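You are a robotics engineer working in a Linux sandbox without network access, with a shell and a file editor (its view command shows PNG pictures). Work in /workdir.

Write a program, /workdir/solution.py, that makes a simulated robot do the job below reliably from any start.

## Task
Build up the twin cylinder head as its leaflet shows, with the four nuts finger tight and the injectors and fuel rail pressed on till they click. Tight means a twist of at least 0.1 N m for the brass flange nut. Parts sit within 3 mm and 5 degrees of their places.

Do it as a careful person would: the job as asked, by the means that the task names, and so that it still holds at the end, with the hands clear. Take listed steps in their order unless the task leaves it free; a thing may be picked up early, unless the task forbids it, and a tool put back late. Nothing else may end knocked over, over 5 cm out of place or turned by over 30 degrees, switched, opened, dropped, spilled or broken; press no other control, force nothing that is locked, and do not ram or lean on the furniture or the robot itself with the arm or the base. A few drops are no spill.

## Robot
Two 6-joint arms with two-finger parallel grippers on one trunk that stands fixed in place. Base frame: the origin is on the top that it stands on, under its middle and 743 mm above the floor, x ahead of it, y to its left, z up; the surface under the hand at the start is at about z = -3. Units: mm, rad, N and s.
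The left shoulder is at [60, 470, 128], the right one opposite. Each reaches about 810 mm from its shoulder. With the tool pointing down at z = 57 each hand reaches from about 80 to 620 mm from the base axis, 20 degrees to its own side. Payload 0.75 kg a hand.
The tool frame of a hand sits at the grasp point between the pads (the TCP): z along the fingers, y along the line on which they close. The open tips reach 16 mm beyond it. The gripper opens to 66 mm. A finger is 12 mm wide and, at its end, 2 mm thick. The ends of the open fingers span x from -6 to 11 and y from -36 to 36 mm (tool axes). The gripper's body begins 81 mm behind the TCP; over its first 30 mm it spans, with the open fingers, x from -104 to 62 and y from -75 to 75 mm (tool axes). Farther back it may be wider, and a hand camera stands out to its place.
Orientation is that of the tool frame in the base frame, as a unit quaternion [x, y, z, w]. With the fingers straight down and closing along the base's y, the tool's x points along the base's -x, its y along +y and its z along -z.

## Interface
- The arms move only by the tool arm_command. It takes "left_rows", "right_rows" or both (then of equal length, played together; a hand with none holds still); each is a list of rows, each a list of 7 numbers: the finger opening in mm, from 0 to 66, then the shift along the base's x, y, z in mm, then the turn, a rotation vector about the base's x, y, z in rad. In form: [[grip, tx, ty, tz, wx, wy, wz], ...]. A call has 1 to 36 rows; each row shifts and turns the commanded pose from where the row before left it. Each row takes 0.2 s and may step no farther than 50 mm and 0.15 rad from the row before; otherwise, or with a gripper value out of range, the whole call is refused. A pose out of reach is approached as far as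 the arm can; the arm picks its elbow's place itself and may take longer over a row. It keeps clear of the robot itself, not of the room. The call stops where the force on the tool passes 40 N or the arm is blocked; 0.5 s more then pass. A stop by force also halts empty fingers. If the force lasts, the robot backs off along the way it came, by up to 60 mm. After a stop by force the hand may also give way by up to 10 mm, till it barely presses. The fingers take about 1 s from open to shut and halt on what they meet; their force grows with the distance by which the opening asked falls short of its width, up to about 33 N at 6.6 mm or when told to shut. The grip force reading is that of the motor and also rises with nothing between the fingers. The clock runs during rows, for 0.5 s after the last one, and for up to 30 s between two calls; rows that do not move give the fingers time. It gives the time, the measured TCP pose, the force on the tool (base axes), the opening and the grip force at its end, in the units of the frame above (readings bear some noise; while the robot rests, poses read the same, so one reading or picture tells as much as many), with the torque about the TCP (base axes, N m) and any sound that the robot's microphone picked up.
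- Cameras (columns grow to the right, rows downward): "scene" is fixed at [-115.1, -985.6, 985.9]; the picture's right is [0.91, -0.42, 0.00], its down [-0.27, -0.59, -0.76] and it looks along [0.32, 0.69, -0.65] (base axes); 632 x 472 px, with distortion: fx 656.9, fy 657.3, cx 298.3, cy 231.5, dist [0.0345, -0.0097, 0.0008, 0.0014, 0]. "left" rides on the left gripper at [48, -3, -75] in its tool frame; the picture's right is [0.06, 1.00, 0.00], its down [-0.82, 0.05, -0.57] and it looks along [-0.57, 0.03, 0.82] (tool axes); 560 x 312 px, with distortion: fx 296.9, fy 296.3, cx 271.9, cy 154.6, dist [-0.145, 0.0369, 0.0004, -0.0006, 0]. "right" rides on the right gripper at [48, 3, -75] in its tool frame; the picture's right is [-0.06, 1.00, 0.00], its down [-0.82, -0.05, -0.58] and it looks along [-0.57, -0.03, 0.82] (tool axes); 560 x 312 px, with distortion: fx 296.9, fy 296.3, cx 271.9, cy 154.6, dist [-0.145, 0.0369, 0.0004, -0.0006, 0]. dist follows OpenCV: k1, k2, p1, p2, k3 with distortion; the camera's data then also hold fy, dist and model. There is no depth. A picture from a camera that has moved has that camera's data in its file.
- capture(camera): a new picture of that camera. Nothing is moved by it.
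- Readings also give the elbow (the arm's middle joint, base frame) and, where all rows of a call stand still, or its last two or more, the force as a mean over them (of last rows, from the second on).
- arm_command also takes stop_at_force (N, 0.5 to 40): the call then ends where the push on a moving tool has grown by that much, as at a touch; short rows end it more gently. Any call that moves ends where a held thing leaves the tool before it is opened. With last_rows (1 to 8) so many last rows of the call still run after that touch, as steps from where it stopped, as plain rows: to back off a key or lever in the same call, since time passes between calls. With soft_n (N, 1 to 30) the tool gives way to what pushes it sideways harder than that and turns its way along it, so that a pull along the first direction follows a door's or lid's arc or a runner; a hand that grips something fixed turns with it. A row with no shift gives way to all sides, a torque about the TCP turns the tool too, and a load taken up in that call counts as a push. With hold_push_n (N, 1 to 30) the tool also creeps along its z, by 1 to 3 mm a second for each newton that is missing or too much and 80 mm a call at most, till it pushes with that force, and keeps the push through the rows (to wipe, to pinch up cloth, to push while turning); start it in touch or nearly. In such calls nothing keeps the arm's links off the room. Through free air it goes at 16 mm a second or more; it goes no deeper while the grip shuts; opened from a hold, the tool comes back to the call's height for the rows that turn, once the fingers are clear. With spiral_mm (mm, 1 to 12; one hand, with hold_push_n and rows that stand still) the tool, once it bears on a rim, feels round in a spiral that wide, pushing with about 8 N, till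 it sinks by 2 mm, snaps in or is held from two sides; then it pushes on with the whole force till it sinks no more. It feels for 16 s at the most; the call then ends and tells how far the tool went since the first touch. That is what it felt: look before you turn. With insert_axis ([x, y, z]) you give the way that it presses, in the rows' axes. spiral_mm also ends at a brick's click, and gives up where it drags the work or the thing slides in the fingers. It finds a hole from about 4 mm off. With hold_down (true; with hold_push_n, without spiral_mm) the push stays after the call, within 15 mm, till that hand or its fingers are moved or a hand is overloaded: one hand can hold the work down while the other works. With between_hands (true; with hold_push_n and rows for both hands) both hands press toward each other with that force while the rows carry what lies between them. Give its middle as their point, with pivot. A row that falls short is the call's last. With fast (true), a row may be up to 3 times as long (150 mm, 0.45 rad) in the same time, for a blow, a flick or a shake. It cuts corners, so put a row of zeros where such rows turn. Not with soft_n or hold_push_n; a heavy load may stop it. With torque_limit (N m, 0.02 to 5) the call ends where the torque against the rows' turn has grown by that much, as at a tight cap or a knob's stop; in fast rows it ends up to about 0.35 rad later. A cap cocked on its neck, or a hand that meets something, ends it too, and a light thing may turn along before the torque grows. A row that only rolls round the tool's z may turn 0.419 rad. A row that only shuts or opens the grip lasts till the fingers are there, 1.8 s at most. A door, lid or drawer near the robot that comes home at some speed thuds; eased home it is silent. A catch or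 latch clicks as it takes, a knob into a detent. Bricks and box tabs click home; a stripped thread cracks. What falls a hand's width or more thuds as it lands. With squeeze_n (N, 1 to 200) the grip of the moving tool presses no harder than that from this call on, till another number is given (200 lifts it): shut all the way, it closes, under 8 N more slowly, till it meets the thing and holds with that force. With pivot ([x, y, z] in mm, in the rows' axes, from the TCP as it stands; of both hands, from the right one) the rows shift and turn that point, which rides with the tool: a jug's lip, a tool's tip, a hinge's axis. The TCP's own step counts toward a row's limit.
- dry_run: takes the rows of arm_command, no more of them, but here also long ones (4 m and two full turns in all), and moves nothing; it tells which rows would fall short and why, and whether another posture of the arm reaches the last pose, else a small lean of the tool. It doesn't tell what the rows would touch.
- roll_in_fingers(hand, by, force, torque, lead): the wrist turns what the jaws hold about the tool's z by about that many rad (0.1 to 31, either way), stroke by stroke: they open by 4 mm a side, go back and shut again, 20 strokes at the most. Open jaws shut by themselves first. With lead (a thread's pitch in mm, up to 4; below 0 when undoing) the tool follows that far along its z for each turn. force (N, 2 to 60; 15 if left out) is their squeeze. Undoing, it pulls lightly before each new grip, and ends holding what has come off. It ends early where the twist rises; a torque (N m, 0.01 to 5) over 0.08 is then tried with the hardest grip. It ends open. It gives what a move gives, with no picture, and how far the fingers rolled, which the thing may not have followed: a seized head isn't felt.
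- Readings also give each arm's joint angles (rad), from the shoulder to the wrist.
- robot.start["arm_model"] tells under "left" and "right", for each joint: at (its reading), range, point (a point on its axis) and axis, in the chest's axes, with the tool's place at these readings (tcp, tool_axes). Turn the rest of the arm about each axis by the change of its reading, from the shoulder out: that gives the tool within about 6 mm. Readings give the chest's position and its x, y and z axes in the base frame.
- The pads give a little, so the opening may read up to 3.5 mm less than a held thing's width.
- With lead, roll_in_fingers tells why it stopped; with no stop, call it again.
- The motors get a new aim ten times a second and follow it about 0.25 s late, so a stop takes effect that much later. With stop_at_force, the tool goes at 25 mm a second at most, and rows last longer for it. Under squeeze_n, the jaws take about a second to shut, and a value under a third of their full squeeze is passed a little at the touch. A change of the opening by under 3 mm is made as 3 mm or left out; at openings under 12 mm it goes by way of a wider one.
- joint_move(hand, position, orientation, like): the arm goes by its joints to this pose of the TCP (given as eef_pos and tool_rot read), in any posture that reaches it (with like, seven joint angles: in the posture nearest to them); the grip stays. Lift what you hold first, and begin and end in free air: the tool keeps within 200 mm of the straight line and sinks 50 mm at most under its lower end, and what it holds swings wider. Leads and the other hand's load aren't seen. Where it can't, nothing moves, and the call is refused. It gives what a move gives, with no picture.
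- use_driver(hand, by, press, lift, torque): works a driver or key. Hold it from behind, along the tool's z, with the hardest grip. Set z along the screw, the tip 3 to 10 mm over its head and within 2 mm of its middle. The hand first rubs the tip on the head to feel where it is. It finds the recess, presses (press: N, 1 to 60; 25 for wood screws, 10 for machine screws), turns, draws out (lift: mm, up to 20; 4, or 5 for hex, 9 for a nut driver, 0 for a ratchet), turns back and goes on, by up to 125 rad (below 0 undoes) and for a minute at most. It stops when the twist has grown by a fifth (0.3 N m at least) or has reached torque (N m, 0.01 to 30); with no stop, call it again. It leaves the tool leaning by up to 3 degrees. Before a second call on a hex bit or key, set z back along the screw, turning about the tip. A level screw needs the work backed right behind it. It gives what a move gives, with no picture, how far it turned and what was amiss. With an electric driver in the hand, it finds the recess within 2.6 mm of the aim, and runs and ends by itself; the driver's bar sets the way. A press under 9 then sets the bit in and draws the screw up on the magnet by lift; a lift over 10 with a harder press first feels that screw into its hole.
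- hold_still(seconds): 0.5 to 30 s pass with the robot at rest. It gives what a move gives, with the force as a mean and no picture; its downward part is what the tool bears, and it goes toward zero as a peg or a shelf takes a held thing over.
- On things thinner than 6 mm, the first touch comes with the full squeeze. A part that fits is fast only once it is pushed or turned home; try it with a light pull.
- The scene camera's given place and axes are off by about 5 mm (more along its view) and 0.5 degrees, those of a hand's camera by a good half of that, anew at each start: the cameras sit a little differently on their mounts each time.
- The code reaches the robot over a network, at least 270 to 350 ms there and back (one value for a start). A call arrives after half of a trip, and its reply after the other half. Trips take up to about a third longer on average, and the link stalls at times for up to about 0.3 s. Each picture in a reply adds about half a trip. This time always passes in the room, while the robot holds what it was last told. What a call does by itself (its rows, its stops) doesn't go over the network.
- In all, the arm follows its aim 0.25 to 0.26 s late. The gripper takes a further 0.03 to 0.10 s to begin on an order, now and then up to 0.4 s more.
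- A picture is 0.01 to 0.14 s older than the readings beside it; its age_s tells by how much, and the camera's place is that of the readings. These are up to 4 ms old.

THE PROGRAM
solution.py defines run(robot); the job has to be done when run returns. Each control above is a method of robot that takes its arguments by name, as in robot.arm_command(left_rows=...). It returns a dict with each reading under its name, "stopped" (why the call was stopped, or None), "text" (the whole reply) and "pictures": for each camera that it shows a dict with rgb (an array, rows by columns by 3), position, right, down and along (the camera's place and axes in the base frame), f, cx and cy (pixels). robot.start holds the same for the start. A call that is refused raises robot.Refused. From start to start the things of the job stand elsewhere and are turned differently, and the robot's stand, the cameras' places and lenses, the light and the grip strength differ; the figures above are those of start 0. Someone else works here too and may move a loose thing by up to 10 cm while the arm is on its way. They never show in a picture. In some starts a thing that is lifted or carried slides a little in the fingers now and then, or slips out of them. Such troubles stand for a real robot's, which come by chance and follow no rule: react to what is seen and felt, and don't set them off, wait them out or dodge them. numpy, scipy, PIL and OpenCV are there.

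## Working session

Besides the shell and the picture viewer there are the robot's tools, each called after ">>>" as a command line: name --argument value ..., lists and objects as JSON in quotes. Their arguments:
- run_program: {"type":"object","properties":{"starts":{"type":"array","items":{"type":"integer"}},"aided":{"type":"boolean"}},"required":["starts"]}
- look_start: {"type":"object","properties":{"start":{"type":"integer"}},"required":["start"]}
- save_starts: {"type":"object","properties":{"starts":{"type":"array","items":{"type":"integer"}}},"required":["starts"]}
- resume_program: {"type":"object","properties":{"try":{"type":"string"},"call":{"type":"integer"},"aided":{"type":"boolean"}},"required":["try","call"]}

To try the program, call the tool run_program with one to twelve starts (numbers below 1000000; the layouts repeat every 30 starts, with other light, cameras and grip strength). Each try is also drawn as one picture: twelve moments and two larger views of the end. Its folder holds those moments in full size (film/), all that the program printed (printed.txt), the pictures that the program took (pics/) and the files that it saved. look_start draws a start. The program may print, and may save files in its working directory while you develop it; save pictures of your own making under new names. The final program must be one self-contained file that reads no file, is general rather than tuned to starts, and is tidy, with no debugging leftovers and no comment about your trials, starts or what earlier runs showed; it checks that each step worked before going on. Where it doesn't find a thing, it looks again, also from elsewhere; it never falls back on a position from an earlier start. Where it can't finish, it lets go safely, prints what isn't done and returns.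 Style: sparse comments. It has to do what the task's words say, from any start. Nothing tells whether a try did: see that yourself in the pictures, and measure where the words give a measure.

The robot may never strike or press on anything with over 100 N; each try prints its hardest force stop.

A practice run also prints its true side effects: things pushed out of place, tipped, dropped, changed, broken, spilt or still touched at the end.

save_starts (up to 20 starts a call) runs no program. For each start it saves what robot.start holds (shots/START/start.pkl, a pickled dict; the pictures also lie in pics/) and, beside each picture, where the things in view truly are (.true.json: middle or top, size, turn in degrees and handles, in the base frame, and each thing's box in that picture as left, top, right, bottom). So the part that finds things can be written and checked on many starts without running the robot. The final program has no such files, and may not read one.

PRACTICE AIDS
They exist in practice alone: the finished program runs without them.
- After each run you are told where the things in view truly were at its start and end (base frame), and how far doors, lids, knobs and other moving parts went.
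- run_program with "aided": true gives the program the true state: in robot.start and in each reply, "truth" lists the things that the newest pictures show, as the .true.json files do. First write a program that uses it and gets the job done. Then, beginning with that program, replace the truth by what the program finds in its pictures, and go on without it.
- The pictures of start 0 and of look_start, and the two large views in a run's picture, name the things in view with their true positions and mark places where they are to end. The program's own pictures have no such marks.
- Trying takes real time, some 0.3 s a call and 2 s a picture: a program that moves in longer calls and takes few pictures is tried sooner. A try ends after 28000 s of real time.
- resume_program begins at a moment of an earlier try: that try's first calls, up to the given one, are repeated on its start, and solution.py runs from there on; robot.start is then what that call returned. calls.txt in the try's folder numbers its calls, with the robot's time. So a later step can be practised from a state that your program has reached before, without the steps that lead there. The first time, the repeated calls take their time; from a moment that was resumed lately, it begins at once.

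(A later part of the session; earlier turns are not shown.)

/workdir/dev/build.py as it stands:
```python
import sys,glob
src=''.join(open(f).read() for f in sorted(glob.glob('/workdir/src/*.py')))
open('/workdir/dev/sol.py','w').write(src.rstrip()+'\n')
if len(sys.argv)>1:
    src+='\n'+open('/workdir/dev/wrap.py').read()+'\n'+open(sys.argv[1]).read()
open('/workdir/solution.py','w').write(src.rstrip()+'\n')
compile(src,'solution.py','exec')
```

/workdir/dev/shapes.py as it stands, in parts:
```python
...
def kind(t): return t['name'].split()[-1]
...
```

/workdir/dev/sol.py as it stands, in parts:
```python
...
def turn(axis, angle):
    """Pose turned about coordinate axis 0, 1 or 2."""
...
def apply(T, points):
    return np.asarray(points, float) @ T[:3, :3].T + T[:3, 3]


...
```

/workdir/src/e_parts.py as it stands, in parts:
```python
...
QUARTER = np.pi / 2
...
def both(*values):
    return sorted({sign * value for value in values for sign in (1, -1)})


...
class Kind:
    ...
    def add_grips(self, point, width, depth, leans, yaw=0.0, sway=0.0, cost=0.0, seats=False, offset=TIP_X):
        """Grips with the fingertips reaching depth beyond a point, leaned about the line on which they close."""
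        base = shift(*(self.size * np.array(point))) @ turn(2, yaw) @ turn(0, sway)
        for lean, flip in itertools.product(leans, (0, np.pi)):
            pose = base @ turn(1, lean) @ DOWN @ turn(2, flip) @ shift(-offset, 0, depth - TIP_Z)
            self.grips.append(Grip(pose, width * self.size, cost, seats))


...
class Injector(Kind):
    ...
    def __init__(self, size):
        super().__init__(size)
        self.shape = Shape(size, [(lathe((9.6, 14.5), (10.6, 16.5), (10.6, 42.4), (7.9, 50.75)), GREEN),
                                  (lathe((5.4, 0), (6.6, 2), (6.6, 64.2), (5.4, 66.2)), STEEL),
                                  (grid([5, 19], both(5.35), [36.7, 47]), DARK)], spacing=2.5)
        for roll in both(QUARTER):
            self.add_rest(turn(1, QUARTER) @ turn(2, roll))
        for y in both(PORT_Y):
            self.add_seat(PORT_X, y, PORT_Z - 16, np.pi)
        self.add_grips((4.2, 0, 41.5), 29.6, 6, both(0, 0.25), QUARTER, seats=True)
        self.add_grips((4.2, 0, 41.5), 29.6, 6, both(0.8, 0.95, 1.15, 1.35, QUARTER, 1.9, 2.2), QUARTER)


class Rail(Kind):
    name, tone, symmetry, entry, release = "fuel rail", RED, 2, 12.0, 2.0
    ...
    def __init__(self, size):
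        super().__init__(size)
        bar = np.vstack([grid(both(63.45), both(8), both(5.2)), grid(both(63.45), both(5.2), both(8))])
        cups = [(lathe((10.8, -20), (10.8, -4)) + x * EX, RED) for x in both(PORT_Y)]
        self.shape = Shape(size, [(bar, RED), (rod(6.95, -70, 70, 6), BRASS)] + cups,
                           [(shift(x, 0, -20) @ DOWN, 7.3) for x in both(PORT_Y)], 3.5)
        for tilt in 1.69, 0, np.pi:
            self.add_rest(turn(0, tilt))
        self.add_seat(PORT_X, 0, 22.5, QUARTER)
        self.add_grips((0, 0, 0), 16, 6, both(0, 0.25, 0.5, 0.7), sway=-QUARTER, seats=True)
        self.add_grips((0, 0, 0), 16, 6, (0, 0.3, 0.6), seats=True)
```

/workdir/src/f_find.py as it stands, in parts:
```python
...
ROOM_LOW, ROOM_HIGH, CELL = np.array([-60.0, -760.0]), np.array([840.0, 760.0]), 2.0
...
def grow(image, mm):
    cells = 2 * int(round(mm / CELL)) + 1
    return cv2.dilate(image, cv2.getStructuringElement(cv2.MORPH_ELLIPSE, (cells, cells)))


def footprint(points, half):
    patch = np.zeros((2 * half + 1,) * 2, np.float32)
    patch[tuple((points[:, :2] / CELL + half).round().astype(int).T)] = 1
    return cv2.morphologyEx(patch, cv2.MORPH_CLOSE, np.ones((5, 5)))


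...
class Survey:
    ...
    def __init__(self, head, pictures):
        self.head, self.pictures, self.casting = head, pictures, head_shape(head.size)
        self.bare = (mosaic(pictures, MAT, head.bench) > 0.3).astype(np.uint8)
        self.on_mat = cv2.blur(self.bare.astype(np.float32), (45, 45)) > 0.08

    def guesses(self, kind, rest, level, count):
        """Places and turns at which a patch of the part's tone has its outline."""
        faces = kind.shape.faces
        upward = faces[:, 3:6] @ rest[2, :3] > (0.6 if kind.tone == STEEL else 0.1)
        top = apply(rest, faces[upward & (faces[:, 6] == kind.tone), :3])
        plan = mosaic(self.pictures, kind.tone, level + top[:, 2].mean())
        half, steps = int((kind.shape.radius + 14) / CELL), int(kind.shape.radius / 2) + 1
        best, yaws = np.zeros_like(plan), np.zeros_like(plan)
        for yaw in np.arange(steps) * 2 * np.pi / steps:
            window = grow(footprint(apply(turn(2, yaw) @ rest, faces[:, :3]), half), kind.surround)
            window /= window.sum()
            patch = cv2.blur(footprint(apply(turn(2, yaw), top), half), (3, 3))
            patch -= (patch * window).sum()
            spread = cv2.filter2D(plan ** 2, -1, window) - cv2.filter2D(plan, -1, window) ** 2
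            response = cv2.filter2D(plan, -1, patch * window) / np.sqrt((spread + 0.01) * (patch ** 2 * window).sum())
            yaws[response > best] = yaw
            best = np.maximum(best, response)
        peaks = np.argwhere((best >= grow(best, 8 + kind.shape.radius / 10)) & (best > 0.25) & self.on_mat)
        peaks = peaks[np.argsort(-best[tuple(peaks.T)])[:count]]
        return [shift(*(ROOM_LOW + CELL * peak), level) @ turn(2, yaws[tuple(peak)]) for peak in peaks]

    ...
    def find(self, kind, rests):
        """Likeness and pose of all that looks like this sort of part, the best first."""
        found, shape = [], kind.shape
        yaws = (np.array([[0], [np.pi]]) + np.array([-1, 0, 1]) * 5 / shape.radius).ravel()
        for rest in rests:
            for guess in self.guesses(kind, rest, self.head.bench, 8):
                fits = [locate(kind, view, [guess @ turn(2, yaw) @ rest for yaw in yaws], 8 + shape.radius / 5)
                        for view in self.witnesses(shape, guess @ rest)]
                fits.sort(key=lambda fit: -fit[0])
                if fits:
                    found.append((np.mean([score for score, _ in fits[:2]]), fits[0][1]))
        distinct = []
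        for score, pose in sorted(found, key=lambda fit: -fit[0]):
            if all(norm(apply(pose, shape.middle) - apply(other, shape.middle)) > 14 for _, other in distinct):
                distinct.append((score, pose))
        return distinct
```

View /workdir/v/a.jpg

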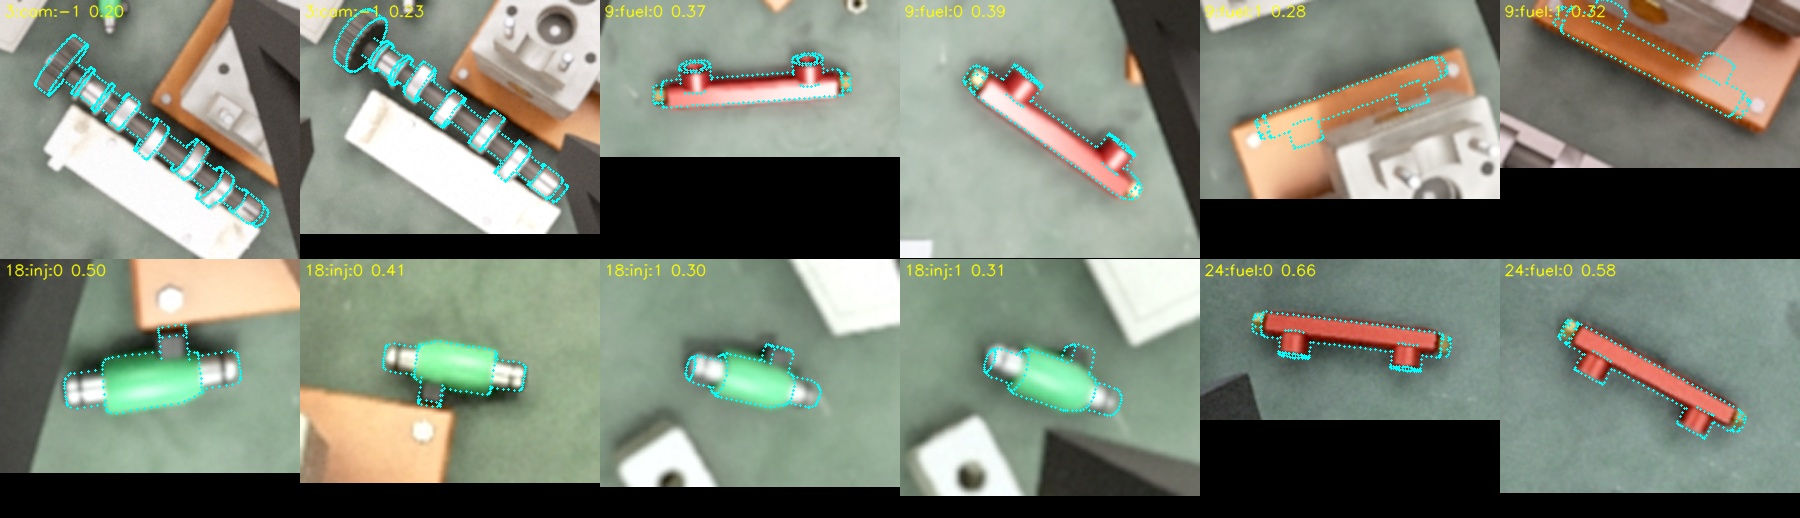

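```bash
cd /workdir && python3 - <<'EOF'
p='/workdir/src/f_find.py'; s=open(p).read()
s=s.replace('''        self.on_mat = cv2.blur(self.bare.astype(np.float32), (45, 45)) > 0.08
''','''        self.on_mat = np.uint8(cv2.blur(self.bare.astype(np.float32), (45, 45)) > 0.08)
        outline = (apply(head.pose, self.casting.corners)[:, 1::-1] - ROOM_LOW[::-1]) / CELL
        cv2.fillConvexPoly(self.on_mat, cv2.convexHull(outline.astype(np.int32)), 0)
''').replace("& self.on_mat)","& (self.on_mat > 0))").replace("8 + shape.radius / 5","max(10, shape.radius / 2.3)")
s=s.replace('''            window = grow(footprint(apply(turn(2, yaw) @ rest, faces[:, :3]), half), kind.surround)
            window /= window.sum()
''','''            body = footprint(apply(turn(2, yaw) @ rest, faces[:, :3]), half)
            window = grow(body, kind.surround) / grow(body, kind.surround).sum()
''').replace('''            yaws[response > best] = yaw''','''            response *= 1 - cv2.filter2D(self.bare, cv2.CV_32F, body / body.sum())
            yaws[response > best] = yaw''').replace("best > 0.25","best > 0.15")
open(p,'w').write(s)
p='/workdir/src/e_parts.py'; s=open(p).read()
s=s.replace('''1.9, 2.2), QUARTER)
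''','''1.9, 2.2), QUARTER)
        self.add_grips((0, 0, 23), 21.2, 5.5, both(1.35, QUARTER, 1.9, 2.2), QUARTER, cost=1)
        self.add_grips((0, 0, 58), 13.2, 5, both(0.95, 1.25, QUARTER), QUARTER, cost=5)
''').replace("16, 6, both","16, 4.5, both").replace("16, 6, (0","16, 5, (0")
open(p,'w').write(s)
EOF
python3 dev/build.py; rm /tmp/world*.pkl; cd dev; export OMP_NUM_THREADS=1 OPENBLAS_NUM_THREADS=1; timeout 570 python3 tplan.py "range(15)" > /tmp/o1 2>&1 & timeout 570 python3 tplan.py "range(15,30)" > /tmp/o2 2>&1; wait; cat /tmp/o1 /tmp/o2 | awk -F'|' '{split($1,a," "); print a[1],$2,$5,$6}' | paste - -; grep -h '!' ../runs/01[78]*/dev.txt | cut -d']' -f2- | cut -c1-200 | sed 's/[0-9.]\+/N/g' | sort | uniq -c | sort -rn | head -20
```

```text
0  cam[55/41] L23R   inj[45/14] R15L R22R   fue[59/28] R6 4s	1  cam[62/46] L14   inj[43/12] R13L R22RL   fue[45/31] R5 3s
2  cam[42/28] L19   inj[51/0] R21RL R23RL   fue[54/24] R12 4s	3  cam[42/36] L22   inj[48/0] R13R L21R   fue[54/21] R10 3s
4  cam[48/34] L20   inj[48/0] R17L L20R   fue[55/29] R6 3s	5  cam[43/25] L13   inj[47/0] R13L R22L   fue[65/33] R7 3s
6  cam[46/23] R12   inj[54/0] R18L R22RR   fue[47/25] R7 4s	7  cam[48/26] L16   inj[50/0] R13L R13R   fue[55/24] R5 3s
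8  cam[55/50] R18   inj[47/0] R11R R26RR   fue[58/25] R4 5s	9  cam[61/49] L22R   inj[41/0] R13R R13R   fue[38/25] R4 3s
10  cam[64/55] L24R   inj[44/0] R12R R12R   fue[69/29] R6 4s	11  cam[61/50] L24R   inj[43/0] R13R R18R   fue[58/21] R5 4s
12  cam[44/31] L12   inj[51/0] R13L R16R   fue[65/24] R6 4s	13  cam[44/32] L26R   inj[46/0] R12R R22R   fue[45/31] R4 3s
14  cam[42/22] L30R   inj[43/0] R12R R14R   fue[55/26] R5 5s	15  cam[47/30] R17   inj[44/0] R13R R21RR   fue[53/29] R7 6s
16  cam[64/51] L14   inj[49/0] L13L R15L   fue[56/26] R5 3s	17  cam[56/37] L16   inj[48/0] R12L R93RR   fue[58/34] R13 3s
18  cam[62/47] L16   inj[38/0] R14L R21RR   fue[44/22] R5 3s	19  cam[45/28] L13   inj[50/0] R14L R16L   fue[44/23] R6 3s
20  cam[58/46] L16   inj[48/0] R16L R18R   fue[60/23] R8 3s	21  cam[48/35] L15   inj[47/0] R13L R18L   fue[58/32] R5 4s
22  cam[49/28] L17   inj[44/0] R13L R14R   fue[45/26] R5 3s	23  cam[53/34] L15   inj[46/0] R11L R11L   fue[64/29] R14L 3s
24  cam[60/53] L16   inj[48/0] R13R R13R   fue[63/23] R13R 3s	25  cam[60/49] L14   inj[45/0] R13L R13L   fue[56/29] R7 4s
26  cam[45/25] L13   inj[41/0] R11L R15L   fue[62/23] R10 3s	27  cam[66/51] R17   inj[50/0] R12R R23RR   fue[64/22] R4 5s
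28  cam[45/20] L24R   inj[49/0] R12R R26RR   fue[58/28] R5 3s	29  cam[46/34] R14   inj[46/0] R11R R12R   fue[62/28] R7 4s
     15    ! arm_command {'right hand out of reach, approached as far as the arm can': "row N (row N: the arm would meet the robot's body; short by N mm and N rad)"}
      8    ! arm_command {'stopped': 'stopped in row N (right hand): the force on the tool passed its limit at N N (the readings are from after the stop); the commanded pose is now the measured one', 'stoppe
      3    ! roll_in_fingers {'fingers rolled': N, 'strokes': N}
      3    ! arm_command {'stopped': 'stopped in row N (right hand): the torque grew by the amount asked; the commanded pose is now the measured one', 'stopped in row N (right hand)': 'the torque grew by the 
      2    ! arm_command {'stopped': 'stopped in row N (right hand): the held thing left the tool; the commanded pose is now the measured one', 'stopped in row N (right hand)': 'the held thing left the tool; 
      1    ! roll_in_fingers {'stopped': 'the jaws are shut, and hold nothing', 'fingers rolled': N, 'strokes': N}
      1    ! roll_in_fingers {'stopped': 'the grip shut on nothing', 'fingers rolled': N, 'strokes': N}
      1    ! roll_in_fingers {'stopped': 'the arm has no room for the strokes', 'fingers rolled': N, 'strokes': N}
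      1    ! arm_command {'the right tool went since the first touch': [N, -N, -N]}
      1    ! arm_command {'the left tool went since the first touch': [-N, N, -N]}
      1    ! arm_command {'stopped': 'stopped in row N (right hand): the held thing left the tool; the commanded pose is now the measured one', 'stopped in row N (right hand)': 'the held thing left the tool
      1    ! arm_command {'stopped': 'stopped in row N (right hand): the held thing left the tool; the commanded pose is now the measured one', 'heard': 'thud', 'stopped in row N (right hand)': 'the held thin
      1    ! arm_command {'stopped': 'stopped in row N (left hand): the held thing left the tool; the commanded pose is now the measured one', 'stopped in row N (left hand)': 'the held thing left the tool; th
      1    ! arm_command {'stopped': 'stopped in row N (left hand): the held thing left the tool; the commanded pose is now the measured one', 'heard': 'thud', 'stopped in row N (left hand)': 'the held thing 
      1    ! arm_command {'heard': 'thud'}
      1    ! arm_command {'heard': 'snap'}
```

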